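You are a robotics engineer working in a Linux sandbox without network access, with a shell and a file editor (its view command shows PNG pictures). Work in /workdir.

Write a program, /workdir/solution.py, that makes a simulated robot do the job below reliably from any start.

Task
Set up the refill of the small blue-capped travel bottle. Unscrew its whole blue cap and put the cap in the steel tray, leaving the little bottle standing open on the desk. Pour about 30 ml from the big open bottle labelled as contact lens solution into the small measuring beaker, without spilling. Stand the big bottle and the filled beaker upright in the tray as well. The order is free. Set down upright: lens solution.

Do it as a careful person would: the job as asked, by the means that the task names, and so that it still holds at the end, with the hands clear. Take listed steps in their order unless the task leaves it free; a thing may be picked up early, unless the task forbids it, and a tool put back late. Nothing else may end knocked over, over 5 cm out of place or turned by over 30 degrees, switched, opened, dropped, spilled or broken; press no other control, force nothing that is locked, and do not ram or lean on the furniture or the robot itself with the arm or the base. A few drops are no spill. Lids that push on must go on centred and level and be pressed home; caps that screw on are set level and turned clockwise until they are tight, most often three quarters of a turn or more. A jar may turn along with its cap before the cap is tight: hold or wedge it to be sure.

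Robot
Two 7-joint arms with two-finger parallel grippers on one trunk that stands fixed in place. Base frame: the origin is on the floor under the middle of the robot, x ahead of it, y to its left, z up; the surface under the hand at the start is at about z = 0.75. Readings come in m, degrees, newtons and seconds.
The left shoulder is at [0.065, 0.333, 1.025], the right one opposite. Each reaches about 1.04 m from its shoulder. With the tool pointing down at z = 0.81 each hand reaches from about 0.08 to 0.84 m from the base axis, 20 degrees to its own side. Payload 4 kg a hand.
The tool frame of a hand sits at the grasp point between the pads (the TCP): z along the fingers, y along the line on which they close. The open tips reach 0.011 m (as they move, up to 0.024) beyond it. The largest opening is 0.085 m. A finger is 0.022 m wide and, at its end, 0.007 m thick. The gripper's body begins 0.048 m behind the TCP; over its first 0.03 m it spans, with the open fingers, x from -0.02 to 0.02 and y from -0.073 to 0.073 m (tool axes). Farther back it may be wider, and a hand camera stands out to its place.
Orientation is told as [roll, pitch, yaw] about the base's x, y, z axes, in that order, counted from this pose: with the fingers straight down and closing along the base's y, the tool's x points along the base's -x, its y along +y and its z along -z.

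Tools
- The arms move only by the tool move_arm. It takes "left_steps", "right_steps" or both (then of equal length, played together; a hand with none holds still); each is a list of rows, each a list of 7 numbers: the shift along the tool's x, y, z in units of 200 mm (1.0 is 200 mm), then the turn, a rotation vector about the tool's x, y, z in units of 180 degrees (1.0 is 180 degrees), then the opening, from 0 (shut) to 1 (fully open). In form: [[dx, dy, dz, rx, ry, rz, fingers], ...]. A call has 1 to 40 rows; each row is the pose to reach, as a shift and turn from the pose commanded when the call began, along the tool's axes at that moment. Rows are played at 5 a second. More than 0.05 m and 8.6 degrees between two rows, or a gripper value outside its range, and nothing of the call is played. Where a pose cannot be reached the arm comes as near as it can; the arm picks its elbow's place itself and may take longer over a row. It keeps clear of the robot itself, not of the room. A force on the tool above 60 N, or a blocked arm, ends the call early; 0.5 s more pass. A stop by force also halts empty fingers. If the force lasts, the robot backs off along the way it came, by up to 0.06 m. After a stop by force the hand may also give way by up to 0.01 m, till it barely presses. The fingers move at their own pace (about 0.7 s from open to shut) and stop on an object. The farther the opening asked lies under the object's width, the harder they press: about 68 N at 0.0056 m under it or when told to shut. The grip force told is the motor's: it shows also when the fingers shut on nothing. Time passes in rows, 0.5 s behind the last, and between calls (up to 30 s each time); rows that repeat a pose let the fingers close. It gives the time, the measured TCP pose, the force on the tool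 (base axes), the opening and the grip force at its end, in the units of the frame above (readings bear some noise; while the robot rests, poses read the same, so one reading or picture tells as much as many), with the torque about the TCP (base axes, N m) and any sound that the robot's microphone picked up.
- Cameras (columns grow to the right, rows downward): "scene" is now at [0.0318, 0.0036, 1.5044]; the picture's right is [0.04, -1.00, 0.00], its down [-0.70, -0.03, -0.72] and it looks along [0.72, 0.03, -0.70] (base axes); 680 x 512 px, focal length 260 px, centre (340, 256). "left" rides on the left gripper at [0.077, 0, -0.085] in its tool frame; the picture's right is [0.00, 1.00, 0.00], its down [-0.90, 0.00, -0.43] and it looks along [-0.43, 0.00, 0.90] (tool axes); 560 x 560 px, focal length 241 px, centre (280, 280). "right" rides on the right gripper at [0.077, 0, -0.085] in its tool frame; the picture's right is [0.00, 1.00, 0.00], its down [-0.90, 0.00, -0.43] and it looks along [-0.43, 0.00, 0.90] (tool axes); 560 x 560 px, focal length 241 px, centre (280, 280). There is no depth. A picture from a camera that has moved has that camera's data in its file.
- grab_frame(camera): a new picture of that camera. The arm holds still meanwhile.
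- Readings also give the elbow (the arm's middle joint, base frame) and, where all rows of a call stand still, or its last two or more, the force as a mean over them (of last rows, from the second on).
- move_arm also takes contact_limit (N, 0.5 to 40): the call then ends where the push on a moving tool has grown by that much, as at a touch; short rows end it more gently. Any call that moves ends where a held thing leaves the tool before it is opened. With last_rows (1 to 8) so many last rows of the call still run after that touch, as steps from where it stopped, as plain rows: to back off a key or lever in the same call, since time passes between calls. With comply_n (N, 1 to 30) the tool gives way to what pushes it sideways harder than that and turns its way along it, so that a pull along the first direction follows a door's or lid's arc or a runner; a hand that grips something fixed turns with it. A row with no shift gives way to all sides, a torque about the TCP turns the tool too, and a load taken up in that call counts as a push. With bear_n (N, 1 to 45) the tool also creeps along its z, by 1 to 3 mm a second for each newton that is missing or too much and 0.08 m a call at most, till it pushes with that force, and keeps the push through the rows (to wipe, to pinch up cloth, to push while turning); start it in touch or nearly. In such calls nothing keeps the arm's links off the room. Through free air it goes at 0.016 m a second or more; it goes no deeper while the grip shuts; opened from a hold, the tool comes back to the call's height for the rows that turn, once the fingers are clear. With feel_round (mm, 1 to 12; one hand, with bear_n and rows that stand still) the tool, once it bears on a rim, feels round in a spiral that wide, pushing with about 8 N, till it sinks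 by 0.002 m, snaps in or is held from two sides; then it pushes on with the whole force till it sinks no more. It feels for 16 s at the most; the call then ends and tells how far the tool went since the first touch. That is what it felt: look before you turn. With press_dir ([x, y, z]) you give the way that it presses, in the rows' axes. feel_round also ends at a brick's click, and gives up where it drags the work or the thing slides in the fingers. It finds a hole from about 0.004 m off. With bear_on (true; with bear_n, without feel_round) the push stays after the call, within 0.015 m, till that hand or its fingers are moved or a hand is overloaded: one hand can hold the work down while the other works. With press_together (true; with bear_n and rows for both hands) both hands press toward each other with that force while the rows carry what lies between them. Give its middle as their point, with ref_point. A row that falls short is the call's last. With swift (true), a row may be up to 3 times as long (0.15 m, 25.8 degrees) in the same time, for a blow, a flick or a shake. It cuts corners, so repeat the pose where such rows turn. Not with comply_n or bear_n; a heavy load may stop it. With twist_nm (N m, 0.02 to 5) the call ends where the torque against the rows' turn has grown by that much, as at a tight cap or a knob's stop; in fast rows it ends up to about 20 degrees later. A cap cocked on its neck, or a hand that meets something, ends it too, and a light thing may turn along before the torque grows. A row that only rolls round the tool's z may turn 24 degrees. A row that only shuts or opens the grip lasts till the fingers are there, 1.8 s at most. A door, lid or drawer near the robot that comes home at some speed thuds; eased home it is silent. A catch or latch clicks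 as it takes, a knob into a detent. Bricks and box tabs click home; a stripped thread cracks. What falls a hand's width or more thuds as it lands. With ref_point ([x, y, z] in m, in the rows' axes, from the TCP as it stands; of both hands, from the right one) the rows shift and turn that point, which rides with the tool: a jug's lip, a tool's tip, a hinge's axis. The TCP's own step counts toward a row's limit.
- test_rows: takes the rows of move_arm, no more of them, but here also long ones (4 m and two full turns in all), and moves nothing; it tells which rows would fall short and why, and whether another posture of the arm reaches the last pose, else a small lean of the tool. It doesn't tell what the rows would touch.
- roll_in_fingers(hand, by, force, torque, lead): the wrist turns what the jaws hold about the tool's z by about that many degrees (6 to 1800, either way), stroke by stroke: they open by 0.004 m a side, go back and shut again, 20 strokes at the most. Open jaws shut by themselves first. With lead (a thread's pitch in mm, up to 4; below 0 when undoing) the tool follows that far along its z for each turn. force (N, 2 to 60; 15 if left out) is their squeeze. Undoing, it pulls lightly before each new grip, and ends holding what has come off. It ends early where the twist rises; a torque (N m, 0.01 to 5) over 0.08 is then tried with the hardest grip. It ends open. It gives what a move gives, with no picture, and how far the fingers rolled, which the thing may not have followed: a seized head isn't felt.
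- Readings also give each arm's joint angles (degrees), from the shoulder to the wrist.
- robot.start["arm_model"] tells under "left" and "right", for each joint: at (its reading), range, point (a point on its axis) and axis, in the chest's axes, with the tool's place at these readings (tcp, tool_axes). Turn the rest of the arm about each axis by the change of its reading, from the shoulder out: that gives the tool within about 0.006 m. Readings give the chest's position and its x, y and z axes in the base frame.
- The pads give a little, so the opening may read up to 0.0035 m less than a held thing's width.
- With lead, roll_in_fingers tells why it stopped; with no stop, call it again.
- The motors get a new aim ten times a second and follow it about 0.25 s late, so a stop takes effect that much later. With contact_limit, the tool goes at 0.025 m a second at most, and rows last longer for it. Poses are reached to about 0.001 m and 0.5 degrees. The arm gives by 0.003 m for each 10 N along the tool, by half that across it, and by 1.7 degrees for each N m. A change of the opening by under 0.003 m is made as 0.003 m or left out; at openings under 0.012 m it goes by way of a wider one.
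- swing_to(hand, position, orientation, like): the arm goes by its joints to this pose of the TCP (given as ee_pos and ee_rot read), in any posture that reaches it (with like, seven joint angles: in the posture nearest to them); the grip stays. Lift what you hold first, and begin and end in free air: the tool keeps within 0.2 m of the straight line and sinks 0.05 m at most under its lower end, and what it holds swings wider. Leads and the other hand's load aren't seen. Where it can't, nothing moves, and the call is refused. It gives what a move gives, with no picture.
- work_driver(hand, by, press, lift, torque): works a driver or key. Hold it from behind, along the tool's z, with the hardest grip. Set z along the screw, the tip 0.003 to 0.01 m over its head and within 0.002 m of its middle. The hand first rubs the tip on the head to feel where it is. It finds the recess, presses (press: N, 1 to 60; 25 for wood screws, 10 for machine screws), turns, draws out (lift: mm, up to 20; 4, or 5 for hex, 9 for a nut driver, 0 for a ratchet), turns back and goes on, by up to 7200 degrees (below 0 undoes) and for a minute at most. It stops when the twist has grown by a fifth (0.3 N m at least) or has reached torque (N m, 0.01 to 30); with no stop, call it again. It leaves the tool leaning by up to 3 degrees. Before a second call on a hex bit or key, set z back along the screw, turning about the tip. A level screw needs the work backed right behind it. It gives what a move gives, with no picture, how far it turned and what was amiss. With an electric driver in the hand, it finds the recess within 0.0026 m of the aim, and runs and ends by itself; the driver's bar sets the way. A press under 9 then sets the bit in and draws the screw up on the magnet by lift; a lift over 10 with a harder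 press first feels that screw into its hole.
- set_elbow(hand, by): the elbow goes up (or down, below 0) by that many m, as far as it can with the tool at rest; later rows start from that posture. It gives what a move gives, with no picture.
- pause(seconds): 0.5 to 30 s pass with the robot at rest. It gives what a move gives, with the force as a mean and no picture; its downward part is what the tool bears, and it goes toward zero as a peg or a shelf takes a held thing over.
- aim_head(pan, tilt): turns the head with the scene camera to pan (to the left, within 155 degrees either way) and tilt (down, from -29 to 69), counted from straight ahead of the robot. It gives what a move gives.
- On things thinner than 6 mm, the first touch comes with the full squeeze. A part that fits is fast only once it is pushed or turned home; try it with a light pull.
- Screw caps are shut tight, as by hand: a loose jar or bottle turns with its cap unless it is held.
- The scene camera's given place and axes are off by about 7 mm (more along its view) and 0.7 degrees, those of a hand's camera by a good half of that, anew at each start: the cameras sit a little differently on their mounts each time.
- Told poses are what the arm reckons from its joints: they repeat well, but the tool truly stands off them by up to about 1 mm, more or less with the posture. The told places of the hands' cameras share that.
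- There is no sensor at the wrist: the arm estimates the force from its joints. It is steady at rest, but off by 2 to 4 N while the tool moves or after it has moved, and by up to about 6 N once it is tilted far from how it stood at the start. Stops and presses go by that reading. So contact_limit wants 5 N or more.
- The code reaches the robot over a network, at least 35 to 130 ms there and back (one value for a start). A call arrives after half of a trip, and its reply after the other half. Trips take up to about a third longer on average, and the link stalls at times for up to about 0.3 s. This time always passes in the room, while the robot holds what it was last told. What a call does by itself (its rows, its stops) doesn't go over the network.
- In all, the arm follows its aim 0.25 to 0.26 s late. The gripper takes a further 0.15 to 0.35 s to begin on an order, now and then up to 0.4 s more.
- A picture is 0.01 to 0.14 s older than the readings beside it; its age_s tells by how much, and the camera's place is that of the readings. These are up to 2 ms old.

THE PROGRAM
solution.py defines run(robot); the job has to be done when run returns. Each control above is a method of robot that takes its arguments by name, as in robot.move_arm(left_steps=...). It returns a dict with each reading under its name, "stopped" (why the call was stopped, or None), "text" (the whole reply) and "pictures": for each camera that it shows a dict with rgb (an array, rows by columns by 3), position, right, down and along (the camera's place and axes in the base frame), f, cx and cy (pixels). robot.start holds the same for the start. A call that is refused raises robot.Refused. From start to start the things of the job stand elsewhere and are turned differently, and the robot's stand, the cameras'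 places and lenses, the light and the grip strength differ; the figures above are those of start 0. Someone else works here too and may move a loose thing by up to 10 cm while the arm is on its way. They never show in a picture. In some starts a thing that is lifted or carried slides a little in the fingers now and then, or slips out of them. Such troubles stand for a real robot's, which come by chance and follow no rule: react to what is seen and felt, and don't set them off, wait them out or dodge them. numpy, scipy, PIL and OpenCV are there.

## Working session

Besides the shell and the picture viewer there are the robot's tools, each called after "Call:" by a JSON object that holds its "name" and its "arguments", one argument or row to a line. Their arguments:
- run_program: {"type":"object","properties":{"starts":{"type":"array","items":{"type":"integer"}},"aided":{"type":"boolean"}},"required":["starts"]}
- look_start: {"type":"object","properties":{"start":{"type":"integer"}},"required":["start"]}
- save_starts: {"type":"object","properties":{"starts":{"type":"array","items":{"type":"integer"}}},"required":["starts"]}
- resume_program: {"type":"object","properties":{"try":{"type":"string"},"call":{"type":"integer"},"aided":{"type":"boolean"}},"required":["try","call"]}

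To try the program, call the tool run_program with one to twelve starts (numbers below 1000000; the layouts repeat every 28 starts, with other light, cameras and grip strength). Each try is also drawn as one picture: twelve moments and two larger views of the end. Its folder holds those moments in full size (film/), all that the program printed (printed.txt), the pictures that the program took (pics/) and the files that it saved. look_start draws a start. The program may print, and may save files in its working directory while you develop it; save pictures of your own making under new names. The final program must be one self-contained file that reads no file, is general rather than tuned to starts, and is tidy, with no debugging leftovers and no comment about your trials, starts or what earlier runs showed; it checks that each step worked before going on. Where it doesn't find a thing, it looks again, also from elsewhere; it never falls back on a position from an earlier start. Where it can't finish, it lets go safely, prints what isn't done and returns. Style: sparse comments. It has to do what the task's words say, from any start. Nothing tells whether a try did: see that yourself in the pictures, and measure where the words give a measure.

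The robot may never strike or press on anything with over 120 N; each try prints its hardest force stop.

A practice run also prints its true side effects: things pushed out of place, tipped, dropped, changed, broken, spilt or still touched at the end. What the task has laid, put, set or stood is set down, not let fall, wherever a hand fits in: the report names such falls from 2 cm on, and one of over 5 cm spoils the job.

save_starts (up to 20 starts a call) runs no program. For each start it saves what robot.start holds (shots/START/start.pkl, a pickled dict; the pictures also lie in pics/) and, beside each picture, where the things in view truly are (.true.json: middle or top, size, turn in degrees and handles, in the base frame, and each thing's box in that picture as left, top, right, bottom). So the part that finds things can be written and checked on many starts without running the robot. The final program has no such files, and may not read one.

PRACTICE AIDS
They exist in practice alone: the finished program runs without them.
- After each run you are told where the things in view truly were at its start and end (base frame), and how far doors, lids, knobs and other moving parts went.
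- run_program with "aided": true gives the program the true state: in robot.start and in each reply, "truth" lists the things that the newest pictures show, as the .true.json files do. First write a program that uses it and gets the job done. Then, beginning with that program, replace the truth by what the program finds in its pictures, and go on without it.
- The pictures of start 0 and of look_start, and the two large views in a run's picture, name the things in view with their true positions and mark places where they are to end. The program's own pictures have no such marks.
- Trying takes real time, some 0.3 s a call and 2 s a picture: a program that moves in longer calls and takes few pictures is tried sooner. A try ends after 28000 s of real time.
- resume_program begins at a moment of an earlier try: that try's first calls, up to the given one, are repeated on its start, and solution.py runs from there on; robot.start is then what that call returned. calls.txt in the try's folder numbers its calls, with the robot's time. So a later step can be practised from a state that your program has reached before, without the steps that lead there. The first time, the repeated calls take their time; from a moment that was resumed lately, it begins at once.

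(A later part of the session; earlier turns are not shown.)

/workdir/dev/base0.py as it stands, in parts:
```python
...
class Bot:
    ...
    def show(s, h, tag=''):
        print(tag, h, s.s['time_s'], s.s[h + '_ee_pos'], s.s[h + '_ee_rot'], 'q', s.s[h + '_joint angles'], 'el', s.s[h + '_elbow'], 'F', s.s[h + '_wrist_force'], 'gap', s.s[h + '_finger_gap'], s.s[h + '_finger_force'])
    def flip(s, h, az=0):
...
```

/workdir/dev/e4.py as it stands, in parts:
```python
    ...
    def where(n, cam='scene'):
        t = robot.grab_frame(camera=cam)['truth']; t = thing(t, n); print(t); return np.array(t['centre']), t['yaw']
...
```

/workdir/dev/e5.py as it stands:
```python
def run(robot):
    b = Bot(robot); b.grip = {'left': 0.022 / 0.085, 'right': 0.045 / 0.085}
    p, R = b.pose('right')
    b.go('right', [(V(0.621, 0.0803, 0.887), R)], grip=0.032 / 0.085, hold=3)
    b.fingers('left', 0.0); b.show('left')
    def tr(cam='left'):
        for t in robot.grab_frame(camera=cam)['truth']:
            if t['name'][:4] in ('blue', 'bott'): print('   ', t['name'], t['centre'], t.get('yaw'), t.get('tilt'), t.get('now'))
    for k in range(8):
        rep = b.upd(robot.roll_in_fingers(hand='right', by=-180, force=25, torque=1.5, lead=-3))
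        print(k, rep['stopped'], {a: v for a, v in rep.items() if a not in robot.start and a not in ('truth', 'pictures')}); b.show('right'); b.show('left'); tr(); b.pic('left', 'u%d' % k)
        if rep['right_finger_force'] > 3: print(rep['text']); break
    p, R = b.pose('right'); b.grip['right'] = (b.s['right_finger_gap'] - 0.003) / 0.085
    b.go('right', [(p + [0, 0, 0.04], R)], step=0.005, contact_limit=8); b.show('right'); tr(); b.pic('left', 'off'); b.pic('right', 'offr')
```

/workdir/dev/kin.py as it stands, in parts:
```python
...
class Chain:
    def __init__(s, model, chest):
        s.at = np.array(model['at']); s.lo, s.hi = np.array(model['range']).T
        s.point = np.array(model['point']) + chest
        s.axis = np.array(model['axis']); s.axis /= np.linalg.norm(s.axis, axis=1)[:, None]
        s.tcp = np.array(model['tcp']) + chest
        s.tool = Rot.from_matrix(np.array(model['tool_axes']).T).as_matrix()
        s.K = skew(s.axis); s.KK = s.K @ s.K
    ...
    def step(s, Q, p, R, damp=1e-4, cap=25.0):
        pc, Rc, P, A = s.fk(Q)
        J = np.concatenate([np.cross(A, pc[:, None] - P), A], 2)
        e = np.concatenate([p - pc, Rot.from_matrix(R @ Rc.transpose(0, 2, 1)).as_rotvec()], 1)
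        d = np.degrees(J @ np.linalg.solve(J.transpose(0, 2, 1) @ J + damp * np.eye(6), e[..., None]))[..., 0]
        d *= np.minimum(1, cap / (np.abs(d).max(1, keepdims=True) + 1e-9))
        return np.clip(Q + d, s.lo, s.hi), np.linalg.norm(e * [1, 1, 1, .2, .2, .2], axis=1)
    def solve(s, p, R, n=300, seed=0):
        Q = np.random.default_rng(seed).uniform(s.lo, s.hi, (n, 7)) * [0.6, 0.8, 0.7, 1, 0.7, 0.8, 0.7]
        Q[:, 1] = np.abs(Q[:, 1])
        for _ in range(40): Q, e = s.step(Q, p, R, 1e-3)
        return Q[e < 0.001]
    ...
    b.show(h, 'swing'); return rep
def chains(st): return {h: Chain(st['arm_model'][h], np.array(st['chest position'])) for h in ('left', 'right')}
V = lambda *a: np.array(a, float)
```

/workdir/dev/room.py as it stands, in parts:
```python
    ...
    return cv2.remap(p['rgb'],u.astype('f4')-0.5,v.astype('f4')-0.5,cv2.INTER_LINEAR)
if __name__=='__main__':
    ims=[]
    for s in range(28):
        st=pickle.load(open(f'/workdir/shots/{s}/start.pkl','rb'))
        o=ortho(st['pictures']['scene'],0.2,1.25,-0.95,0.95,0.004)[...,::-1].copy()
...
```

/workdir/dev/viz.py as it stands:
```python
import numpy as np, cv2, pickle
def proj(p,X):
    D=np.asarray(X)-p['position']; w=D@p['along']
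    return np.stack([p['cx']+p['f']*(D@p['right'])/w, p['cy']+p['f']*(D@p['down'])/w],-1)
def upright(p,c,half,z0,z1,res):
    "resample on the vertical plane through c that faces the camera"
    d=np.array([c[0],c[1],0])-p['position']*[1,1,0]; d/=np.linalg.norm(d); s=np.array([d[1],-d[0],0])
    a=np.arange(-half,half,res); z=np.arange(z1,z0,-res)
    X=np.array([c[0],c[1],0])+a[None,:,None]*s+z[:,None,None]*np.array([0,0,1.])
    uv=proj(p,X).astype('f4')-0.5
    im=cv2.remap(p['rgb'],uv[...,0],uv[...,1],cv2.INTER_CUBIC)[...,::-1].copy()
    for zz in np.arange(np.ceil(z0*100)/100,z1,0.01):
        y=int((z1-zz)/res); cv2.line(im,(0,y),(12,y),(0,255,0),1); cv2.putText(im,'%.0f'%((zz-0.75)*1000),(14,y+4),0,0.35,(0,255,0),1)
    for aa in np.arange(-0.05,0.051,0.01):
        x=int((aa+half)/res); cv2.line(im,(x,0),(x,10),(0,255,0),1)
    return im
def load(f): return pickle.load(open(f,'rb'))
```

View /workdir/v/a.png

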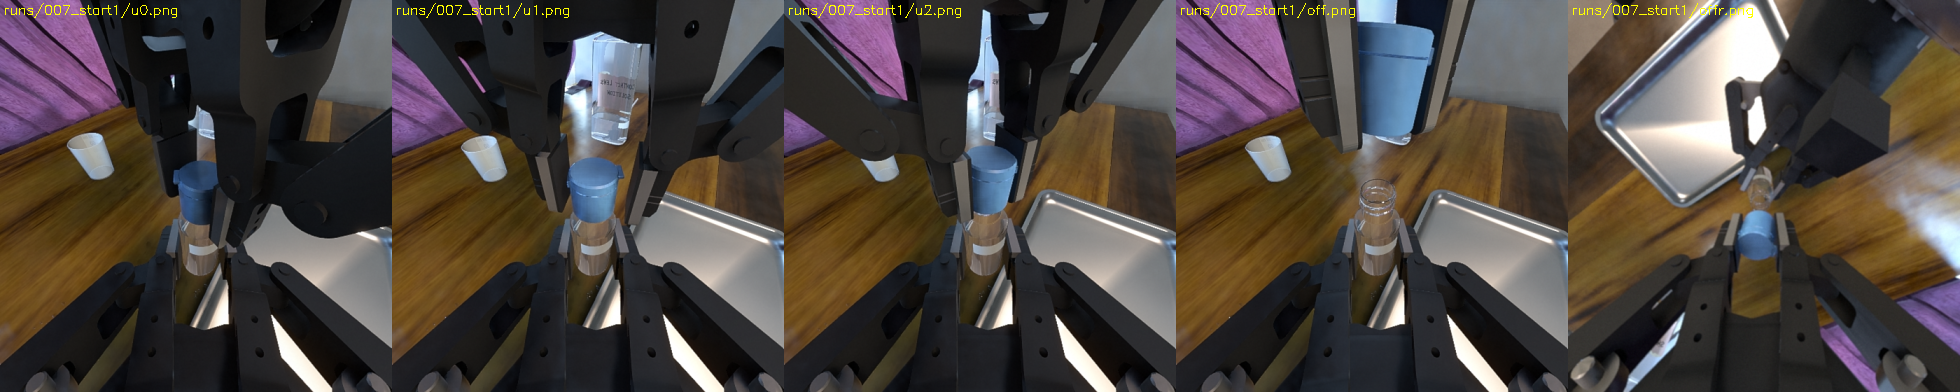

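```bash
mkdir -p /workdir/src; cd /workdir; cat > src/a_core.py <<'E'
"""Sets up the refill of the travel bottle: cap off, 30 ml into the beaker, all into the tray."""
import itertools
import warnings

import cv2
import numpy as np
from scipy import ndimage, optimize
from scipy.spatial.transform import Rotation

DESK = 0.75
TRAY_FLOOR = DESK + 0.003
FULL_GAP = 0.085
TRAVEL_HEIGHT = 1.06
UP = np.array([0.0, 0.0, 1.0])
TOOL_DOWN = np.diag([-1.0, 1.0, -1.0])
HAND_CAMERA = np.array([0.077, 0.0, -0.085])

# Hulls as upright cylinders: (shift along the thing's long side, radius, top).
HULLS = {
    "bottle": [(-0.02, 0.025, 0.172), (0.02, 0.025, 0.172), (0.0, 0.02, 0.184), (0.0, 0.014, 0.212)],
    "beaker": [(0.0, 0.025, 0.062)],
    "travel": [(0.0, 0.014, 0.09)],
    "cap": [(0.0, 0.014, 0.026)],
}


class Trouble(Exception):
    """A step did not work."""


def vec(*values):
    return np.array(values, float)


def heading(az):
    return vec(np.cos(np.radians(az)), np.sin(np.radians(az)), 0.0)


def bearing(v):
    return float(np.degrees(np.arctan2(v[1], v[0])))


def wrap(angle, period=360.0):
    return (angle + period / 2) % period - period / 2


def turn(axis, degrees):
    return Rotation.from_rotvec(np.asarray(axis, float) * np.radians(degrees)).as_matrix()


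def aim(az, dip):
    """Tool axes for fingers that point along az and dip under the level, with the camera on top."""
    c, s, h = np.cos(np.radians(dip)), np.sin(np.radians(dip)), heading(az)
    return np.column_stack([h * s + UP * c, vec(h[1], -h[0], 0.0), h * c - UP * s])


def backed(pose, back=0.0, up=0.0):
    return pose[0] - pose[1][:, 2] * back + UP * up, pose[1]


def raised(pose, height=TRAVEL_HEIGHT):
    return backed(pose, up=max(0.0, height - pose[0][2]))


class Thing:
    """An upright thing: the middle of its foot and the bearing of its long side."""

    def __init__(self, kind, foot, yaw=0.0):
        self.kind, self.foot, self.yaw = kind, np.array(foot, float), float(yaw)

    def cylinders(self):
        return [(*(self.foot + heading(self.yaw) * shift)[:2], radius, self.foot[2] + top)
                for shift, radius, top in HULLS[self.kind]]

    def balls(self):
        out = []
        for shift, radius, top in HULLS[self.kind]:
            low = radius if shift or len(HULLS[self.kind]) == 1 else top - radius
            for z in np.linspace(low, top - radius, 1 + int(np.ceil(abs(top - radius - low) / 0.035))):
                out.append((*(self.foot + heading(self.yaw) * shift + UP * z), radius))
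        return np.array(out)


def hand_balls(gap):
    """Balls (x, y, z, radius) round fingers, gripper, cameras and wrist, in the tool frame."""
    half = gap / 2
    paired = [(0.005, half + 0.004, 0.01, 0.007), (-0.005, half + 0.004, 0.01, 0.007),
              (0, half + 0.006, -0.01, 0.012), (0, half + 0.011, -0.035, 0.016),
              (0, half / 2 + 0.032, -0.066, 0.02), (0, 0.022, -0.075, 0.026), (0.058, 0.022, -0.16, 0.028)]
    middle = [(0.08, 0, -0.097, 0.027), (0, 0, -0.115, 0.04), (0, 0, -0.16, 0.047),
              (0, 0, -0.21, 0.048), (0, 0, -0.26, 0.05), (0, 0, -0.31, 0.075)]
    return np.array(paired + [(x, -y, z, r) for x, y, z, r in paired] + middle)


def placed(balls, p, R):
    """Balls given in the tool frame, for a batch of tool poses."""
    centres = p[:, None] + balls[..., :3] @ R.transpose(0, 2, 1)
    return np.concatenate([centres, np.broadcast_to(balls[..., 3:], centres.shape[:2] + (1,))], 2)


def in_tool(balls, pose):
    return np.column_stack([(balls[:, :3] - pose[0]) @ pose[1], balls[:, 3]])


class Chain:
    """Kinematics of one arm, for batches of joint angles in degrees."""

    def __init__(self, model, chest):
        self.at = np.array(model["at"])
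        self.low, self.high = np.array(model["range"]).T
        self.point = np.array(model["point"]) + chest
        self.axis = np.array(model["axis"]) / np.linalg.norm(model["axis"], axis=1)[:, None]
        self.tcp = np.array(model["tcp"]) + chest
        self.tool = Rotation.from_matrix(np.array(model["tool_axes"]).T).as_matrix()
        self.cross = np.cross(np.eye(3), self.axis[:, None])
        tcp, self.upright, points, axes = (v[0] for v in self.forward(np.zeros((1, 7))))
        self.signs = np.sign(axes.sum(1))
        self.shoulder = points[1]
        self.upper, self.fore, self.wrist = np.diff([points[1, 2], points[3, 2], points[5, 2], tcp[2]])

    def forward(self, Q):
        a = np.radians(Q - self.at)[..., None, None]
        turns = np.eye(3) + np.sin(a) * self.cross + (1 - np.cos(a)) * (self.cross @ self.cross)
        R, t, points, axes = np.tile(np.eye(3), (len(Q), 1, 1)), np.zeros((len(Q), 3)), [], []
        for i in range(7):
            points.append(R @ self.point[i] + t)
            axes.append(R @ self.axis[i])
            R = R @ turns[:, i]
            t = points[-1] - R @ self.point[i]
        return R @ self.tcp + t, R @ self.tool, np.stack(points, 1), np.stack(axes, 1)

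    def follow(self, Q, p, R, rounds=2):
        """The least joint motion to a nearby pose, as the arm makes it; also the error left."""
        for k in range(rounds + 1):
            now, axes_now, points, axes = self.forward(Q)
            E = R @ axes_now.transpose(0, 2, 1)
            miss = np.concatenate([p - now, (E[:, [2, 0, 1], [1, 2, 0]] - E[:, [1, 2, 0], [2, 0, 1]]) / 2], 1)
            if k == rounds:
                return Q, np.linalg.norm(miss * [1, 1, 1, 0.2, 0.2, 0.2], axis=1)
            J = np.concatenate([np.cross(axes, now[:, None] - points), axes], 2)
            Q = Q + np.degrees(J @ np.linalg.solve(J.transpose(0, 2, 1) @ J + 1e-4 * np.eye(6), miss[..., None]))[..., 0]

    def postures(self, p, R):
        """Joint angles that reach each pose, for a fan of elbow places, and the poses' numbers."""
        swivels = np.radians(np.arange(-80, 81, 20))
        index, swivel = np.repeat(np.arange(len(p)), len(swivels)), np.tile(swivels, len(p))[:, None]
        p, R = p[index], R[index]
        reach = p - R[:, :, 2] * self.wrist - self.shoulder
        far = np.linalg.norm(reach, axis=1, keepdims=True)
        line = reach / far
        side = np.cross(UP, line)
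        side /= np.linalg.norm(side, axis=1, keepdims=True)
        out = np.cross(line, side) * np.cos(swivel) + side * np.sin(swivel)
        cos = np.clip((self.upper ** 2 + far ** 2 - self.fore ** 2) / (2 * self.upper * far), -0.999, 0.999)
        upper = line * cos + out * np.sqrt(1 - cos ** 2)
        fold = line * np.sqrt(1 - cos ** 2) - out * cos
        bend = np.arccos(np.clip((far ** 2 - self.upper ** 2 - self.fore ** 2) / (2 * self.upper * self.fore), -1, 1))
        first = Rotation.from_matrix(np.stack([fold, np.cross(upper, fold), upper], 2))
        rest = (first * Rotation.from_rotvec(bend * [0, 1, 0])).inv() * Rotation.from_matrix(R @ self.upright.T)
        with warnings.catch_warnings():
            warnings.simplefilter("ignore")
            Q = np.column_stack([first.as_euler("ZYZ", True), np.degrees(bend), rest.as_euler("ZYZ", True)])
        for joints in (slice(0, 3), slice(4, 7)):
            other = Q.copy()
            other[:, joints] = Q[:, joints] * [1, -1, 1] + [180, 0, 180]
            Q, index, p, R = (np.concatenate(v) for v in ((Q, other), (index, index), (p, p), (R, R)))
        Q = wrap(Q) * self.signs
        keep = (self.slack(Q) > 0) & (np.abs(Q[:, 0]) < 115) & (np.abs(Q[:, 2]) < 135)
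        Q, miss = self.follow(Q[keep], p[keep], R[keep], 4)
        good = (miss < 0.001) & (self.slack(Q) > 3)
        return Q[good], index[keep][good]

    def slack(self, Q):
        return np.minimum(np.minimum(Q - self.low, self.high - Q).min(1), Q[:, 3] - 10)

    def balls(self, Q, gap):
        p, R, points, _ = self.forward(Q)
        links = [(3, 5, 0.7, 0.052), (3, 5, 0.35, 0.055), (3, 5, 0.0, 0.085), (1, 3, 0.7, 0.06), (1, 3, 0.4, 0.06)]
        arm = [np.column_stack([points[:, a] + (points[:, b] - points[:, a]) * t, np.full(len(Q), r)])
               for a, b, t, r in links]
        return np.concatenate([placed(hand_balls(gap), p, R), np.stack(arm, 1)], 1)


class Room:
    """What an arm has to keep clear of: the walls, upright cylinders and the balls of the other arm."""

    def __init__(self, limits, cylinders, other):
        self.limits, self.cylinders, self.other = limits, cylinders, other

    def clearance(self, balls, desk=True):
        x, y, z, r = np.moveaxis(balls.astype(np.float32), -1, 0)
        right, back = self.limits
        room = np.minimum(y - right, back - x)
        room = np.minimum(room, np.maximum(x - 0.16, z - 0.92))
        room = np.minimum(room, np.hypot(x, y) - 0.15)
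        if desk:
            room = np.minimum(room, z - DESK + 0.015)
        for cx, cy, radius, top in self.cylinders:
            near = z - r < top + 0.05
            aside, above = np.hypot(x[near] - cx, y[near] - cy) - radius, z[near] - top
            away = np.where((aside > 0) & (above > 0), np.hypot(aside, above), np.maximum(aside, above))
            room[near] = np.minimum(room[near], away)
        box = [(v.min() - 0.15, v.max() + 0.15) for v in (x, y, z)]
        for *centre, radius in self.other:
            if all(low < c < high for c, (low, high) in zip(centre, box)):
                away = np.sqrt((x - centre[0]) ** 2 + (y - centre[1]) ** 2 + (z - centre[2]) ** 2)
                room = np.minimum(room, away - radius - 0.005)
        return (room - r).min(-1)


class Route:
    """Poses that a hand passes in straight lines, what they cost, and notes for whoever walks them."""

    def __init__(self, poses, cost=0.0, load=None, **notes):
        self.poses, self.cost, self.load = poses, cost, load
        self.__dict__.update(notes)


def crowding(clearance):
    return 6.0 * np.clip(1 - clearance / 0.03, 0, None) ** 2


def straining(slack):
    return 2.0 * np.clip(1 - slack / 20.0, 0, None) ** 2


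class Hand:
    """One arm: its readings, its moves and the choice among routes."""

    def __init__(self, robot, readings, name):
        self.robot, self.readings, self.name = robot, readings, name
        self.chain = Chain(readings["arm_model"][name], np.array(readings["chest position"]))
        self.opening = min(self.gap, FULL_GAP)
        self.held = None

    @property
    def gap(self):
        return self.readings[self.name + "_finger_gap"]

    @property
    def joints(self):
        return np.array(self.readings[self.name + "_joint angles"])

    @property
    def pose(self):
        axes = Rotation.from_euler("xyz", self.readings[self.name + "_ee_rot"], degrees=True).as_matrix()
        return np.array(self.readings[self.name + "_ee_pos"]), axes @ TOOL_DOWN

    def balls(self):
        balls = self.chain.balls(self.joints[None], self.gap)[0]
        if self.held is None:
            return balls
        p, R = self.pose
        return np.concatenate([balls, placed(self.held, p[None], R[None])[0]])

    def play(self, steps, **options):
        """Plays (shift, rotation vector) steps in the tool's axes; returns why it stopped early, or None."""
        rows = [[*map(float, shift / 0.2), *map(float, spin / np.pi), self.opening / FULL_GAP] for shift, spin in steps]
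        self.readings.update(self.robot.move_arm(**{self.name + "_steps": rows}, **options))
        return self.readings["stopped"]

    def move(self, poses, stride=0.03, twist=6.0, hold=0, **options):
        """Goes through the poses in straight lines; returns why it stopped early, or None."""
        rows, (p, R) = [], self.pose
        for goal, axes in poses:
            spin = Rotation.from_matrix(R.T @ axes).as_rotvec()
            n = int(max(np.linalg.norm(goal - p) / stride, np.degrees(np.linalg.norm(spin)) / twist)) + 1
            rows += [(p + (goal - p) * k / n, R @ Rotation.from_rotvec(spin * k / n).as_matrix()) for k in range(1, n + 1)]
            p, R = goal, axes
        rows += [rows[-1]] * hold
        p, R = self.pose
        while rows:
            steps = [(R.T @ (goal - p), Rotation.from_matrix(R.T @ axes).as_rotvec()) for goal, axes in rows[:40]]
            steps = list(itertools.takewhile(lambda step: np.linalg.norm(step[1]) < 2.8, steps))
            if self.play(steps, **options):
                return self.readings["stopped"]
            (p, R), rows = rows[len(steps) - 1], rows[len(steps):]
        return None

    def go(self, poses, **options):
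        """Like move, but a stop or a missed goal is a trouble."""
        stopped = self.move(poses, **options)
        if not stopped and self.misses(poses[-1]) > 0.0015:
            stopped = self.move(poses[-1:], hold=1)
        if stopped or self.misses(poses[-1]) > 0.008:
            raise Trouble(f"the {self.name} hand did not get there ({stopped or 'out of reach'})")

    def misses(self, pose):
        p, R = self.pose
        return max(np.linalg.norm(p - pose[0]), 0.1 * Rotation.from_matrix(R.T @ pose[1]).magnitude())

    def fingers(self, opening):
        self.opening = min(max(opening, 0.0), FULL_GAP)
        self.play([(np.zeros(3), np.zeros(3))] * 3)

    def swing(self, goal):
        """Goes along the straight line in joint space, in parts short enough to stay on it."""
        start = self.joints
        parts = int(np.ceil((np.abs(goal - start) * [1, 1, 1, 1, 0.8, 0.8, 0.4]).max() / 50 + 1e-6))
        for k in range(1, parts + 1):
            joints = start + (goal - start) * k / parts
            p, R, _, _ = self.chain.forward(joints[None])
            with warnings.catch_warnings():
                warnings.simplefilter("ignore")
                angles = Rotation.from_matrix(R[0] @ TOOL_DOWN).as_euler("xyz", degrees=True)
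            try:
                self.readings.update(self.robot.swing_to(hand=self.name, position=p[0].tolist(),
                                                         orientation=angles.tolist(), like=joints.tolist()))
            except self.robot.Refused as refusal:
                if k == parts:
                    raise Trouble(f"the {self.name} arm could not swing: {refusal}")
                continue
            if self.readings["stopped"]:
                raise Trouble(f"the {self.name} arm was stopped: {self.readings['stopped']}")

    def swing_clearance(self, start, goals, room):
        steps = np.linspace(0.08, 1, 13)
        return np.min([room.clearance(self.chain.balls(start + (goals - start) * t, FULL_GAP)) for t in steps], 0)

    def rank(self, routes, legs, start=None):
        """The routes that can be walked, the best first, each with the joint angles along it.

        legs gives (room, finger gap, loaded) for the way to each pose. Without start, the posture at the
        first pose is chosen too.
        """
        p = np.array([[pose[0] for pose in route.poses] for route in routes])
        R = np.array([[pose[1] for pose in route.poses] for route in routes])
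        loads = np.array([route.load for route in routes]) if routes[0].load is not None else None
        if start is None:
            Q, which = self.chain.postures(p[:, 0], R[:, 0])
        else:
            Q, which = np.tile(start, (len(routes), 1)), np.arange(len(routes))
        trail = Q[:, None]
        clear, slack, effort = np.full(len(Q), 1.0), np.full(len(Q), 90.0), np.zeros(len(Q))
        for leg, (room, gap, loaded) in enumerate(legs):
            before = max(leg - 1, 0)
            spins = Rotation.from_matrix(R[:, before].transpose(0, 2, 1) @ R[:, leg]).as_rotvec()
            shifts = p[:, leg] - p[:, before]
            n = int(max(np.linalg.norm(shifts, axis=1).max() / 0.04, np.linalg.norm(spins, axis=1).max() / 0.2)) + 1
            for t in np.arange(1, n + 1) / n:
                if not len(Q):
                    return []
                at = (p[:, before] + shifts * t)[which]
                axes = (R[:, before] @ Rotation.from_rotvec(spins * t).as_matrix())[which]
                new, miss = self.chain.follow(Q, at, axes)
                jump = np.abs(new - Q).max(1)
                clear = np.minimum(clear, room.clearance(self.chain.balls(new, gap)))
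                if loaded:
                    clear = np.minimum(clear, room.clearance(placed(loads[which], at, axes), desk=False))
                slack = np.minimum(slack, self.chain.slack(new))
                effort += jump / 400 + np.clip(jump - 15, 0, None) / 10
                alive = (miss < 0.003) & (clear > 0.002) & (slack > 3) & (jump < 35)
                Q, which, trail, clear, slack, effort = (v[alive] for v in (new, which, trail, clear, slack, effort))
            trail = np.concatenate([trail, Q[:, None]], 1)
        cost = np.array([route.cost for route in routes])[which] + crowding(clear) + straining(slack) + effort
        if start is None:
            cost += np.abs(trail[:, 0] - self.joints).max(1) / 400
        return [Route(**{**routes[which[k]].__dict__, "cost": cost[k], "joints": trail[k, 1:], "clear": clear[k],
                         "hand": self}) for k in np.argsort(cost)[:300]]
E
cat > dev/explore1.py <<'E'
exec(open('/workdir/src/a_core.py').read())
import pickle,time
np.set_printoptions(precision=2,suppress=True,linewidth=200)
st=pickle.load(open('/workdir/shots/0/start.pkl','rb'))
H={h:Hand(None,st,h) for h in ('left','right')}
room=Room((-0.55,1.05),[],[])
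def feas(h,p,dip,azs=range(-120,121,15)):
    routes=[Route([(vec(*p),aim(a,dip))],az=a) for a in azs]
    Q,w=H[h].chain.postures(np.array([r.poses[0][0] for r in routes]),np.array([r.poses[0][1] for r in routes]))
    ok=(room.clearance(H[h].chain.balls(Q,0.05))>0.01)&(H[h].chain.slack(Q)>8)
    return ''.join('#' if (ok&(w==i)).any() else '.' for i in range(len(routes)))
print('az -120..120 step 15')
for tx,ty in [(0.447,0),(0.47,0.112),(0.47,-0.176),(0.52,-0.177),(0.47,-0.1),(0.585,-0.05),(0.52,0.132)]:
    print(tx,ty)
    for h,dy,z,dips in [('right',-0.07,0.955,(20,35,50,65)),('right',0.07,0.955,(20,35,50,65)),('left',-0.07,0.955,(20,35,50,65)),('left',-0.07,0.855,(5,15)),('right',-0.07,0.855,(5,15)),('left',0.07,0.80,(25,40,55)),('right',0.07,0.80,(25,40,55))]:
        print('  ',h[0],dy,z,'  '.join('%d %s'%(d,feas(h,(tx,ty+dy,z),d)) for d in dips))
E
python3 dev/explore1.py
```

```text
az -120..120 step 15
0.447 0
   r -0.07 0.955 20 .....#.......####  35 ...###......#####  50 .################  65 #################
   r 0.07 0.955 20 ............#####  35 ......##...######  50 ....#############  65 ..###############
   l -0.07 0.955 20 #####............  35 ######...##......  50 #############....  65 ###############..
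   l -0.07 0.855 5 #####............  15 #####............
   r -0.07 0.855 5 .............####  15 ...##........####
   l 0.07 0.8 25 ####.......###...  40 ####.......#####.  55 #################
   r 0.07 0.8 25 ...........######  40 ....##.....######  55 ..###############
0.47 0.112
   r -0.07 0.955 20 .....#....#.#####  35 .....###..#######  50 ...##############  65 .################
   r 0.07 0.955 20 .......##..######  35 ......###########  50 ......###########  65 .....############
   l -0.07 0.955 20 ####......##.....  35 #####..#..####...  50 ###############..  65 #################
   l -0.07 0.855 5 #####............  15 ####.......#.....
   r -0.07 0.855 5 ...........######  15 ............#####
   l 0.07 0.8 25 #####......#####.  40 #####.....#######  55 ######...########
   r 0.07 0.8 25 ...........######  40 ......#...#######  55 .....############
0.47 -0.176
   r -0.07 0.955 20 .#####...........  35 #######..........  50 #########.#######  65 #################
   r 0.07 0.955 20 ...###.......####  35 ..#####.#...#####  50 .################  65 #################
   l -0.07 0.955 20 #########........  35 ##########.......  50 ##########.......  65 ##########.......
   l -0.07 0.855 5 ######...........  15 ######...........
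   r -0.07 0.855 5 .#####...........  15 .#####...........
   l 0.07 0.8 25 ######...........  40 #######...###....  55 ##############...
   r 0.07 0.8 25 ..####.......####  40 #######.....#####  55 #################
0.52 -0.177
   r -0.07 0.955 20 .######..........  35 .#######...#.....  50 #################  65 #################
   r 0.07 0.955 20 ...######...#####  35 ..########.######  50 .################  65 #################
   l -0.07 0.955 20 ##########.......  35 ##########.......  50 ##########.......  65 .########........
   l -0.07 0.855 5 #######..........  15 #######..........
   r -0.07 0.855 5 ..#####..........  15 .######....#.....
   l 0.07 0.8 25 ########.##......  40 ############.....  55 #############....
   r 0.07 0.8 25 ..######....#####  40 .#########.######  55 #################
0.47 -0.1
   r -0.07 0.955 20 ..####.......####  35 .#######....#####  50 #################  65 #################
   r 0.07 0.955 20 .....##......####  35 ...####..########  50 ..###############  65 #################
   l -0.07 0.955 20 ######..##.......  35 ###########......  50 ###########......  65 ############.....
   l -0.07 0.855 5 ######...........  15 ######...........
   r -0.07 0.855 5 ..####......#...#  15 ..####......##.##
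   l 0.07 0.8 25 ######.....##....  40 #######...####...  55 ################.
   r 0.07 0.8 25 ...###......#####  40 ..#####.....#####  55 #################
0.585 -0.05
   r -0.07 0.955 20 ...##############  35 ...##############  50 ..###############  65 .################
   r 0.07 0.955 20 .....############  35 ....#############  50 ....#############  65 ...##############
   l -0.07 0.955 20 ###########......  35 ############.....  50 ############.....  65 ############.....
   l -0.07 0.855 5 ###########......  15 ###########......
   r -0.07 0.855 5 ...##############  15 ...##############
   l 0.07 0.8 25 #############....  40 ##############...  55 ###############..
   r 0.07 0.8 25 ....#############  40 ....#############  55 ...##############
0.52 0.132
   r -0.07 0.955 20 .....############  35 .....############  50 ....#############  65 ...##############
   r 0.07 0.955 20 .......##########  35 .......##########  50 ......###########  65 ......###########
   l -0.07 0.955 20 #####...#####....  35 ##############...  50 ###############..  65 #################
   l -0.07 0.855 5 ######....###....  15 #####.....###....
   r -0.07 0.855 5 ......#...#######  15 .....##...#######
   l 0.07 0.8 25 ######...#######.  40 ######...########  55 #################
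   r 0.07 0.8 25 .......#.########  40 ......###########  55 ......###########
```

```bash
cd /workdir; python3 - <<'E'
exec(open('/workdir/dev/viz.py').read()); exec(open('/workdir/src/a_core.py').read())
ims=[]
for f,h in (('runs/007_start1/offr.pkl','left'),('runs/004_start1/bigL1.pkl','right'),('runs/007_start1/u0.pkl','right')):
    p=load(f); s=p['state']; P=np.array(s[h+'_ee_pos']); R=Rotation.from_euler('xyz',s[h+'_ee_rot'],degrees=True).as_matrix()@TOOL_DOWN
    im=cv2.resize(((p['rgb'][...,::-1]/255.)**0.5*255).astype('u1'),None,fx=1.2,fy=1.2,interpolation=cv2.INTER_CUBIC)
    A=np.array([[0,1,0],[-0.9,0,-0.43],[-0.43,0,0.9]])
    c=np.array([HAND_CAMERA+np.array([a,b,d])@A for a in(-.015,.015) for b in(-.015,.015) for d in(-0.03,0)])
    uv=proj(p,P+c@R.T)*1.2
    for i in range(8):
        for j in (1,2,4):
            if not i&j and 'u0' not in f: cv2.line(im,tuple(uv[i].astype(int)),tuple(uv[i|j].astype(int)),(0,255,0),1)
    for b in hand_balls(s[h+'_finger_gap']):
        X=P+R@b[:3]; w=(X-p['position'])@p['along']
        if w>0.04: cv2.circle(im,tuple((proj(p,X)*1.2).astype(int)),int(1.2*p['f']*b[3]/w),(0,200,255),1)
    ims.append(im)
cv2.imwrite('v/a.png',np.hstack(ims))
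E
```

```text
(no output)
```

View /workdir/v/a.png

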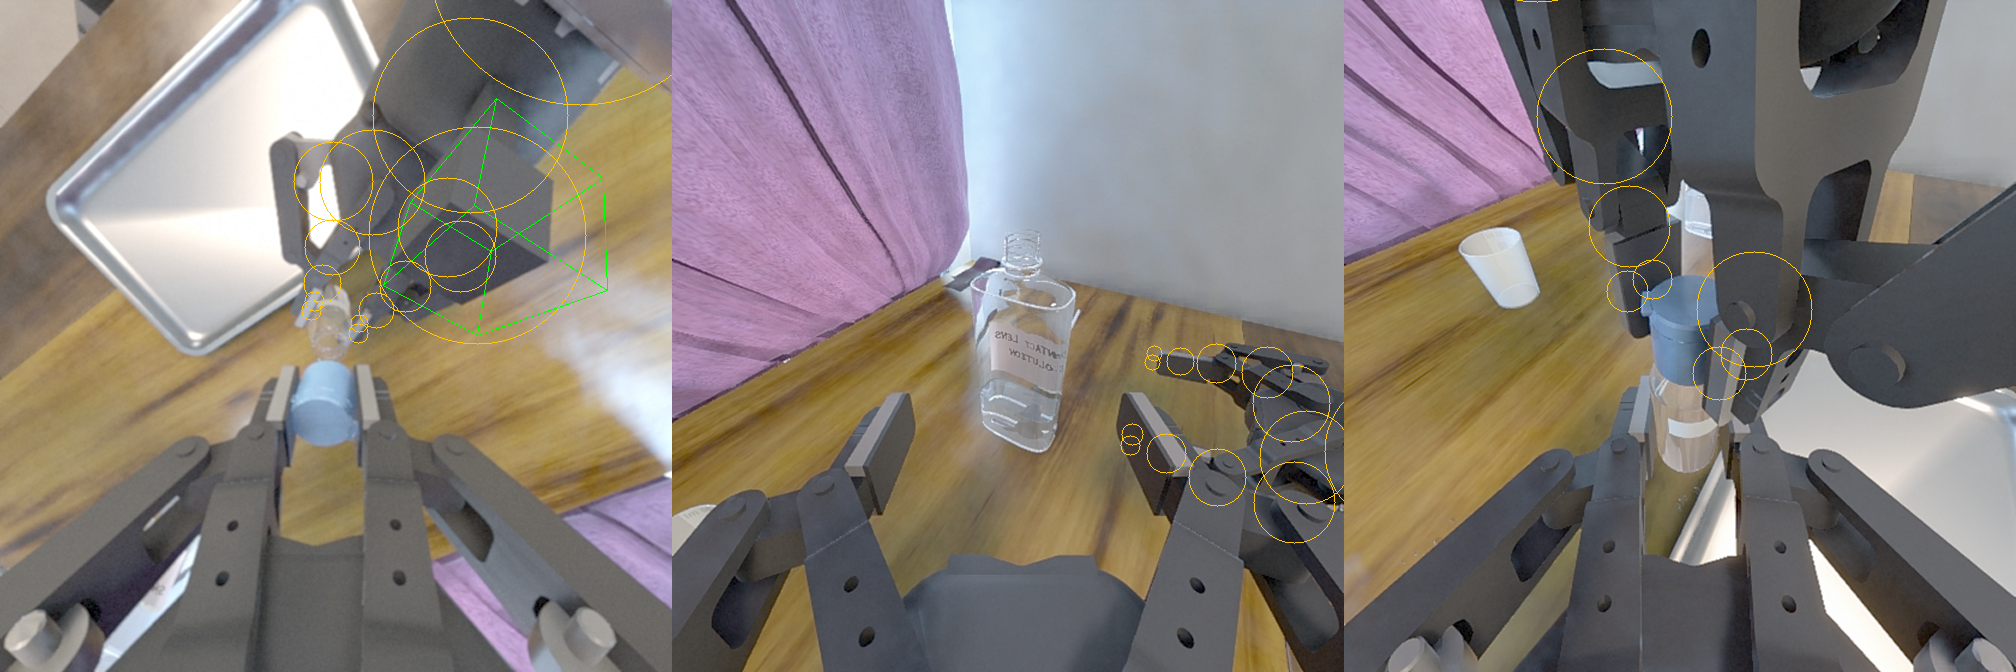

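```bash
cd /workdir; python3 - <<'E'
s=open('src/a_core.py').read()
s=s.replace("""              (0, half / 2 + 0.032, -0.066, 0.02), (0, 0.022, -0.075, 0.026), (0.058, 0.022, -0.16, 0.028)]
    middle = [(0.08, 0, -0.097, 0.027),""","""              (0, 0.04 + 0.24 * gap, -0.05, 0.013), (0, 0.046 + 0.1 * gap, -0.078, 0.017),
              (0, 0.02, -0.078, 0.024), (0.058, 0.022, -0.16, 0.028)]
    middle = [(0.082, 0, -0.097, 0.022),""")
s+='''
    def choose(self, routes, legs, swing_room=None):
        """The cheapest route, or None. With swing_room the arm may first swing to any posture."""
        bound = np.zeros(len(routes))
        for leg, (room, gap, _) in enumerate(legs):
            poses = np.array([np.append(route.poses[leg][0], route.poses[leg][1]) for route in routes])
            _, first, inverse = np.unique(poses.round(4), axis=0, return_index=True, return_inverse=True)
            Q, which = self.chain.postures(poses[first, :3], poses[first, 3:].reshape(-1, 3, 3))
            least = np.full(len(first), np.inf)
            if len(Q):
                clear = room.clearance(self.chain.balls(Q, gap))
                np.minimum.at(least, which, np.where(clear > 0, crowding(clear) + straining(self.chain.slack(Q)), np.inf))
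            bound = np.maximum(bound, least[inverse.ravel()])
        bound += [route.cost for route in routes]
        order, best = [k for k in np.argsort(bound, kind="stable") if np.isfinite(bound[k])], None
        for at in range(0, min(len(order), 1500), 50):
            if best and best.cost < bound[order[at]] + 1.5 + at / 150:
                break
            ranked = self.rank([routes[k] for k in order[at:at + 50]], legs, None if swing_room else self.joints)
            if ranked and swing_room:
                clear = self.swing_clearance(self.joints, np.array([route.joints[0] for route in ranked]), swing_room)
                for route, room_left in zip(ranked, clear):
                    route.cost += crowding(room_left - 0.01)
                ranked = [route for route, room_left in zip(ranked, clear) if room_left > 0.01]
            best = min(ranked + [best] * bool(best), key=lambda route: route.cost, default=None)
        return best
'''
open('src/a_core.py','w').write(s)
E
cat > src/d_job.py <<'E'


# How each thing is gripped: height of the grip, how far short of its axis, opening on the way in, width.
GRIPS = {
    "neck": (0.206, 0.0, 0.06, 0.027),
    "body": (0.105, 0.005, FULL_GAP, 0.043),
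    "beaker": (0.049, 0.002, 0.076, 0.049),
    "travel": (0.036, 0.008, 0.06, 0.028),
}
CAP_GRIP = 0.087
MOUTH, MOUTH_RADIUS = 0.212, 0.011


def grip_pose(grip, foot, az, dip):
    height, short = GRIPS[grip][:2]
    return foot + UP * height - heading(az) * short, aim(az, dip)


def carried(pose, foot, goal, spin):
    """The tool pose after the thing that it holds has gone from foot to goal and turned by spin."""
    return goal + spin @ (pose[0] - foot), spin @ pose[1]


class Job:
    def __init__(self, robot):
        self.robot, self.readings = robot, dict(robot.start)
        self.left, self.right = (Hand(robot, self.readings, name) for name in ("left", "right"))
        self.scene = Scene(robot, self.readings)
        self.things = self.scene.things

    def other(self, hand):
        return self.right if hand is self.left else self.left

    def room(self, hand, without=(), other=None):
        cylinders = [c for kind, thing in self.things.items() if kind not in without for c in thing.cylinders()]
        return Room(self.scene.limits, cylinders + self.scene.clutter, self.other(hand).balls() if other is None else other)

    def tray_spot(self, ahead, left):
        middle, yaw = self.scene.tray
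        return vec(*middle, TRAY_FLOOR) + heading(yaw - 90) * ahead + heading(yaw) * left

    def in_tray(self, kind, margin=0.0):
        middle, yaw = self.scene.tray
        return kind in self.things and all(
            abs((vec(x, y) - middle) @ heading(yaw + angle)[:2]) + radius + margin < half
            for x, y, radius, _ in self.things[kind].cylinders() for angle, half in ((0, 0.125), (90, 0.075)))

    def park(self, hand, room=None):
        side = 1 if hand is self.left else -1
        routes = [Route([(vec(0.47, 0.33 * side, z), aim(-25 * side, dip))], cost=abs(dip - 40) / 10 + abs(z - 1.16) * 10)
                  for z in (1.16, 1.24) for dip in (40, 55, 75)]
        room = room or self.room(hand)
        route = hand.choose(routes, [(room, FULL_GAP, False)], room)
        if not route:
            raise Trouble(f"no free way to rest the {hand.name} arm")
        hand.swing(route.joints[0])

    def approach(self, grip, kind, az, dip):
        grasp = grip_pose(grip, self.things[kind].foot, az, dip)
        return [raised(backed(grasp, 0.12)), backed(grasp, 0.12), backed(grasp, 0.06), grasp]

    def approach_legs(self, hand, grip, kind):
        opening = GRIPS[grip][2]
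        return [(self.room(hand), opening, False)] * 2 + [(self.room(hand, [kind]), opening, False)] * 2

    def transfer(self, hand, grip, kind, options):
        """The best way to put a thing elsewhere, of options (az, dip, goal, turn, cost)."""
        thing, routes = self.things[kind], []
        for az, dip, goal, spin, cost in options:
            inward = self.approach(grip, kind, az, dip)
            grasp = inward[-1]
            down = carried(grasp, thing.foot, goal, turn(UP, spin))
            load = in_tool(thing.balls(), grasp)
            for lift in (0.042, 0.08, 0.11):
                poses = inward + [backed(grasp, up=lift), backed(down, up=lift - goal[2] + thing.foot[2]), down,
                                  backed(down, 0.07), raised(backed(down, 0.07))]
                routes.append(Route(poses, cost + (lift - 0.042) * 30, load, grip=grip, kind=kind, az=az, dip=dip,
                                    goal=goal, spin=spin))
        opening, width = GRIPS[grip][2:]
        room = self.room(hand, [kind])
        legs = self.approach_legs(hand, grip, kind) + [(room, width, True)] * 3 + [(room, opening, False)] * 2
        return hand.choose(routes, legs, self.room(hand))

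    def bottle_is_staged(self):
        return self.in_tray("bottle") and abs(wrap(self.things["bottle"].yaw - 90, 180)) < 20

    def plan_bottle(self):
        """By the neck into the tray, with its narrow side to the left hand if that can be done in one go."""
        bottle, plans = self.things["bottle"], []
        for hand in (self.right, self.left):
            radial, options = bearing(bottle.foot - hand.chain.shoulder), []
            for az in radial + np.arange(-60, 61, 15):
                for dip in (15, 28, 42, 58, 75, 90):
                    cost = abs(az - radial) / 80 + (90 - dip) / 120
                    goal = self.tray_spot(0, -0.062)
                    for off, half in itertools.product((0, -12, 12), (-180, 0, 180)):
                        spin = wrap(self.scene.tray[1] + off - bottle.yaw, 180) + half
                        if abs(spin) < 150:
                            options.append((az, dip, goal, spin, cost + abs(off) / 20 + abs(spin) / 150))
                    if not self.in_tray("bottle"):
                        for left, spin in itertools.product((-0.062, 0.0, 0.062), range(-90, 91, 30)):
                            options.append((az, dip, self.tray_spot(0, left), spin, cost + 3.5 + left * 8 + abs(spin) / 150))
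            plans.append(self.transfer(hand, "neck", "bottle", options))
        return min(filter(None, plans), key=lambda route: route.cost, default=None)

    def plan_beaker(self):
        beaker, plans = self.things["beaker"], []
        for hand in (self.left, self.right):
            radial = bearing(beaker.foot - hand.chain.shoulder)
            options = [(az, dip, self.tray_spot(-0.02, 0.075), spin, abs(az - radial) / 80 + abs(dip - 55) / 60 + abs(spin) / 150)
                       for az in radial + np.arange(-60, 61, 12) for dip in (22, 32, 43, 55, 70, 85)
                       for spin in range(-90, 91, 30)]
            plans.append(self.transfer(hand, "beaker", "beaker", options))
        return min(filter(None, plans), key=lambda route: route.cost, default=None)

    def plan_cap(self):
        """The left hand brings the travel bottle to where the right hand can turn its cap."""
        travel = self.things["travel"]
        spots = [(self.tray_spot(ahead, left), abs(ahead) * 5 + abs(left) * 3)
                 for ahead in (-0.042, 0.0, 0.042) for left in (-0.04, 0.0, 0.03, 0.06, 0.09)]
        stations = []
        for ahead, left, up, az, lean in itertools.product((0.0, 0.08, 0.16), (-0.04, 0.04, 0.1, 0.18), (0.042, 0.09),
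                                                           (-80, -55, -30), (0, 20, 35)):
            foot, spin = self.tray_spot(ahead, left) + UP * up, turn(heading(az + 90), lean)
            top = foot + spin @ UP * CAP_GRIP, spin @ aim(az, 90)
            poses = [raised(backed(top, 0.1)), backed(top, 0.1), top, (top[0], top[1] @ turn(UP, 40)),
                     (top[0], top[1] @ turn(UP, -40)), backed(top, 0.06)]
            stations.append(Route(poses, ahead * 5 + up * 10 + lean / 30, foot=foot, az=az, lean=lean, spin=spin))
        room = self.room(self.right, ["travel"], other=[])
        stations = self.right.rank(stations, [(room, 0.045, False)] * 6)
        best = {}
        for station in stations:
            best.setdefault((tuple(station.foot), station.az, station.lean), station)
        radial, routes = bearing(travel.foot - self.left.chain.shoulder), []
        for az, dip in itertools.product(radial + np.arange(-48, 49, 12), (20, 26, 33)):
            inward = self.approach("travel", "travel", az, dip)
            grasp = inward[-1]
            for station, lift in itertools.product(best.values(), (0.042, 0.08)):
                level = carried(grasp, travel.foot, station.foot, turn(UP, station.az - az))
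                there = carried(grasp, travel.foot, station.foot, station.spin @ turn(UP, station.az - az))
                poses = inward + [backed(grasp, up=lift), raised(level, grasp[0][2] + lift), there]
                routes.append(Route(poses, station.cost + abs(az - radial) / 80 + abs(dip - 24) / 8 + (lift - 0.042) * 30,
                                    in_tool(travel.balls(), grasp), grip="travel", kind="travel", az=az, dip=dip,
                                    station=station, spots=spots))
        legs = self.approach_legs(self.left, "travel", "travel") + [(self.room(self.left, ["travel"]), 0.028, True)] * 3
        return self.left.choose(routes, legs, self.room(self.left)) if routes else None

    def pouring_pose(self, grasp, toward, spin, tilt):
        """The tool pose that holds the bottle, turned by spin and tilted, with its lip just over the beaker."""
        bottle, beaker = self.things["bottle"], self.things["beaker"]
        axes = turn(heading(toward + 90), tilt) @ turn(UP, spin)
        lip = axes @ UP * MOUTH + turn(heading(toward + 90), tilt) @ heading(toward) * MOUTH_RADIUS
        lowest = 0.045 * np.sin(np.radians(tilt)) - DESK
        height = max(beaker.foot[2] + 0.062 + 0.016, lip[2] + lowest + 2 * DESK + 0.04)
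        foot = vec(*beaker.foot[:2], height) - heading(toward) * 0.008 - lip
        return carried(grasp, bottle.foot, foot, axes)

    def plan_pour(self):
        bottle, beaker, routes = self.things["bottle"], self.things["beaker"], []
        for az in (wrap(bottle.yaw + 90, 180) - 90, wrap(bottle.yaw + 90, 180) + 90):
            for dip in (8, 14):
                inward = self.approach("body", "bottle", az, dip)
                grasp = inward[-1]
                for toward, sideways in itertools.product(range(-180, 180, 15), (-60, -45, -30, 30, 45, 60)):
                    spin = wrap(toward + sideways - az)
                    if abs(spin) > 60:
                        continue
                    beside = beaker.foot - heading(toward) * 0.13
                    upright = carried(grasp, bottle.foot, beside, turn(UP, spin))
                    for lift in (0.04, 0.085):
                        poses = inward + [backed(grasp, up=lift), backed(upright, up=lift)]
                        poses += [self.pouring_pose(grasp, toward, spin, tilt) for tilt in (45, 65, 80, 92, 112)]
                        routes.append(Route(poses, abs(abs(sideways) - 45) / 30 + abs(spin) / 90 + abs(dip - 12) / 20 + (lift - 0.04) * 30,
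                                            in_tool(bottle.balls(), grasp), grip="body", kind="bottle", az=az, dip=dip,
                                            toward=toward, spin=spin, sideways=sideways))
        legs = self.approach_legs(self.left, "body", "bottle") + [(self.room(self.left, ["bottle"]), 0.043, True)] * 3
        legs += [(self.room(self.left, ["bottle", "beaker"]), 0.043, True)] * 4
        return self.left.choose(routes, legs, self.room(self.left))
E
cat > dev/truths.py <<'E'
import json,glob
def layout(s):
    d={}
    for f in glob.glob(f'/workdir/shots/{s}/pics/*.true.json'):
        for t in json.load(open(f))['things']:
            if 'centre' in t: d[t['name']]=t
    return d
E
cat > dev/mock.py <<'E'
import pickle,time,sys
exec(open('/workdir/src/a_core.py').read()); exec(open('/workdir/dev/truths.py').read())
np.set_printoptions(precision=3,suppress=True,linewidth=200)
class Scene:
    def __init__(s,robot,readings):
        d=robot.layout; s.things={}
        for k,n in (('bottle','lens solution bottle'),('beaker','measuring beaker'),('travel','blue-capped travel bottle')):
            s.things[k]=Thing(k,[*d[n]['centre'][:2],DESK],d[n]['yaw'])
        s.tray=(np.array(d['steel tray']['centre'][:2]),90.0); s.limits=(-0.55,s.tray[0][0]+0.53); s.clutter=[]
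exec(open('/workdir/src/d_job.py').read())
class Robot:
    class Refused(Exception): pass
    def __init__(r,s):
        r.start=pickle.load(open(f'/workdir/shots/{s}/start.pkl','rb')); r.layout=layout(s)
        r.C={h:Chain(r.start['arm_model'][h],np.array(r.start['chest position'])) for h in('left','right')}
        r.q={h:np.array(r.start[h+'_joint angles']) for h in r.C}; r.gap={h:0.085 for h in r.C}
    def rep(r):
        o={'stopped':None}
        for h in r.C:
            p,R,_,_=r.C[h].forward(r.q[h][None])
            with warnings.catch_warnings():
                warnings.simplefilter('ignore'); o[h+'_ee_rot']=Rotation.from_matrix(R[0]@TOOL_DOWN).as_euler('xyz',degrees=True)
            o[h+'_ee_pos']=p[0]; o[h+'_joint angles']=r.q[h]; o[h+'_finger_gap']=r.gap[h]
        return o
    def swing_to(r,hand,position,orientation,like): r.q[hand]=np.array(like); return r.rep()
    def move_arm(r,left_steps=None,right_steps=None,**kw):
        for h,rows in (('left',left_steps),('right',right_steps)):
            if rows is None: continue
            assert len(rows)<=40
            p,R,_,_=r.C[h].forward(r.q[h][None])
            for row in rows:
                row=np.array(row); Q,m=r.C[h].follow(r.q[h][None],p+R[0]@row[:3]*0.2,R@Rotation.from_rotvec(row[3:6]*np.pi).as_matrix(),4)
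                r.q[h]=np.clip(Q[0],r.C[h].low,r.C[h].high); r.gap[h]=row[6]*0.085
        return r.rep()
def desc(r):
    if r is None: return 'NONE'
    s='%s c%.1f cl%.3f az%.0f dip%.0f lift%.2f'%(r.hand.name[0],r.cost,r.clear,r.az,r.dip,r.poses[4][0][2]-r.poses[3][0][2])
    if hasattr(r,'station'): s+=' st%s az%d lean%d'%(r.station.foot,r.station.az,r.station.lean)
    elif hasattr(r,'toward'): s+=' toward%d side%d spin%.0f'%(r.toward,r.sideways,r.spin)
    else: s+=' spin%.0f goal%s'%(r.spin,r.goal[:2])
    return s
if __name__=='__main__':
  for s in map(int,sys.argv[1:]):
    j=Job(Robot(s)); t0=time.time()
    room=lambda h: Room((-0.55,1.0),[(1.4,0,1.0,0.965)],j.other(h).balls())
    for h in (j.left,j.right): j.park(h,room(h))
    print(s,'park',j.left.joints.round(),j.right.joints.round())
    for k in range(3):
        if j.bottle_is_staged(): break
        r=j.plan_bottle(); print('  bottle',desc(r),'%.0fs'%(time.time()-t0))
        if not r: break
        j.things['bottle']=Thing('bottle',r.goal,j.things['bottle'].yaw+r.spin)
    r=j.plan_beaker(); print('  beaker',desc(r),'%.0fs'%(time.time()-t0))
    j.things['beaker']=Thing('beaker',j.tray_spot(-0.02,0.075))
    r=j.plan_cap(); print('  cap   ',desc(r),'%.0fs'%(time.time()-t0))
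    r=j.plan_pour(); print('  pour  ',desc(r),'%.0fs'%(time.time()-t0),flush=True)
E
export OMP_NUM_THREADS=1 OPENBLAS_NUM_THREADS=1; timeout 500 python3 dev/mock.py 0 1 22
```

```text
0 park [ 85. -50.  46. 117.  53.  54. -24.] [-26. -12.   1. 116. -50.  52.  76.]
  bottle r c0.4 cl0.059 az26 dip90 lift0.04 spin-10 goal[0.47 0.05] 11s
  beaker l c1.0 cl0.035 az5 dip70 lift0.04 spin0 goal[0.45  0.187] 16s
  cap    l c2.9 cl0.035 az-9 dip26 lift0.04 st[0.47  0.292 0.795] az-80 lean20 17s
  pour   l c1.7 cl0.031 az-90 dip14 lift0.04 toward-165 side60 spin-15 19s
1 park [-26. -12.   1. 116. -50.  52.  76.] [-26. -12.   1. 116. -50.  52.  76.]
  bottle r c1.2 cl0.142 az10 dip75 lift0.04 spin91 goal[ 0.52  -0.004] 14s
  beaker l c1.0 cl0.043 az-34 dip55 lift0.04 spin-30 goal[0.5   0.133] 19s
  cap    l c2.8 cl0.035 az-12 dip26 lift0.04 st[0.52  0.238 0.795] az-80 lean20 21s
  pour   l c1.8 cl0.031 az-90 dip14 lift0.04 toward-165 side60 spin-15 23sTraceback (most recent call last):
  File "/workdir/dev/mock.py", line 46, in <module>
    for h in (j.left,j.right): j.park(h,room(h))
                               ~~~~~~^^^^^^^^^^^
  File "<string>", line 55, in park
Trouble: no free way to rest the right arm
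```

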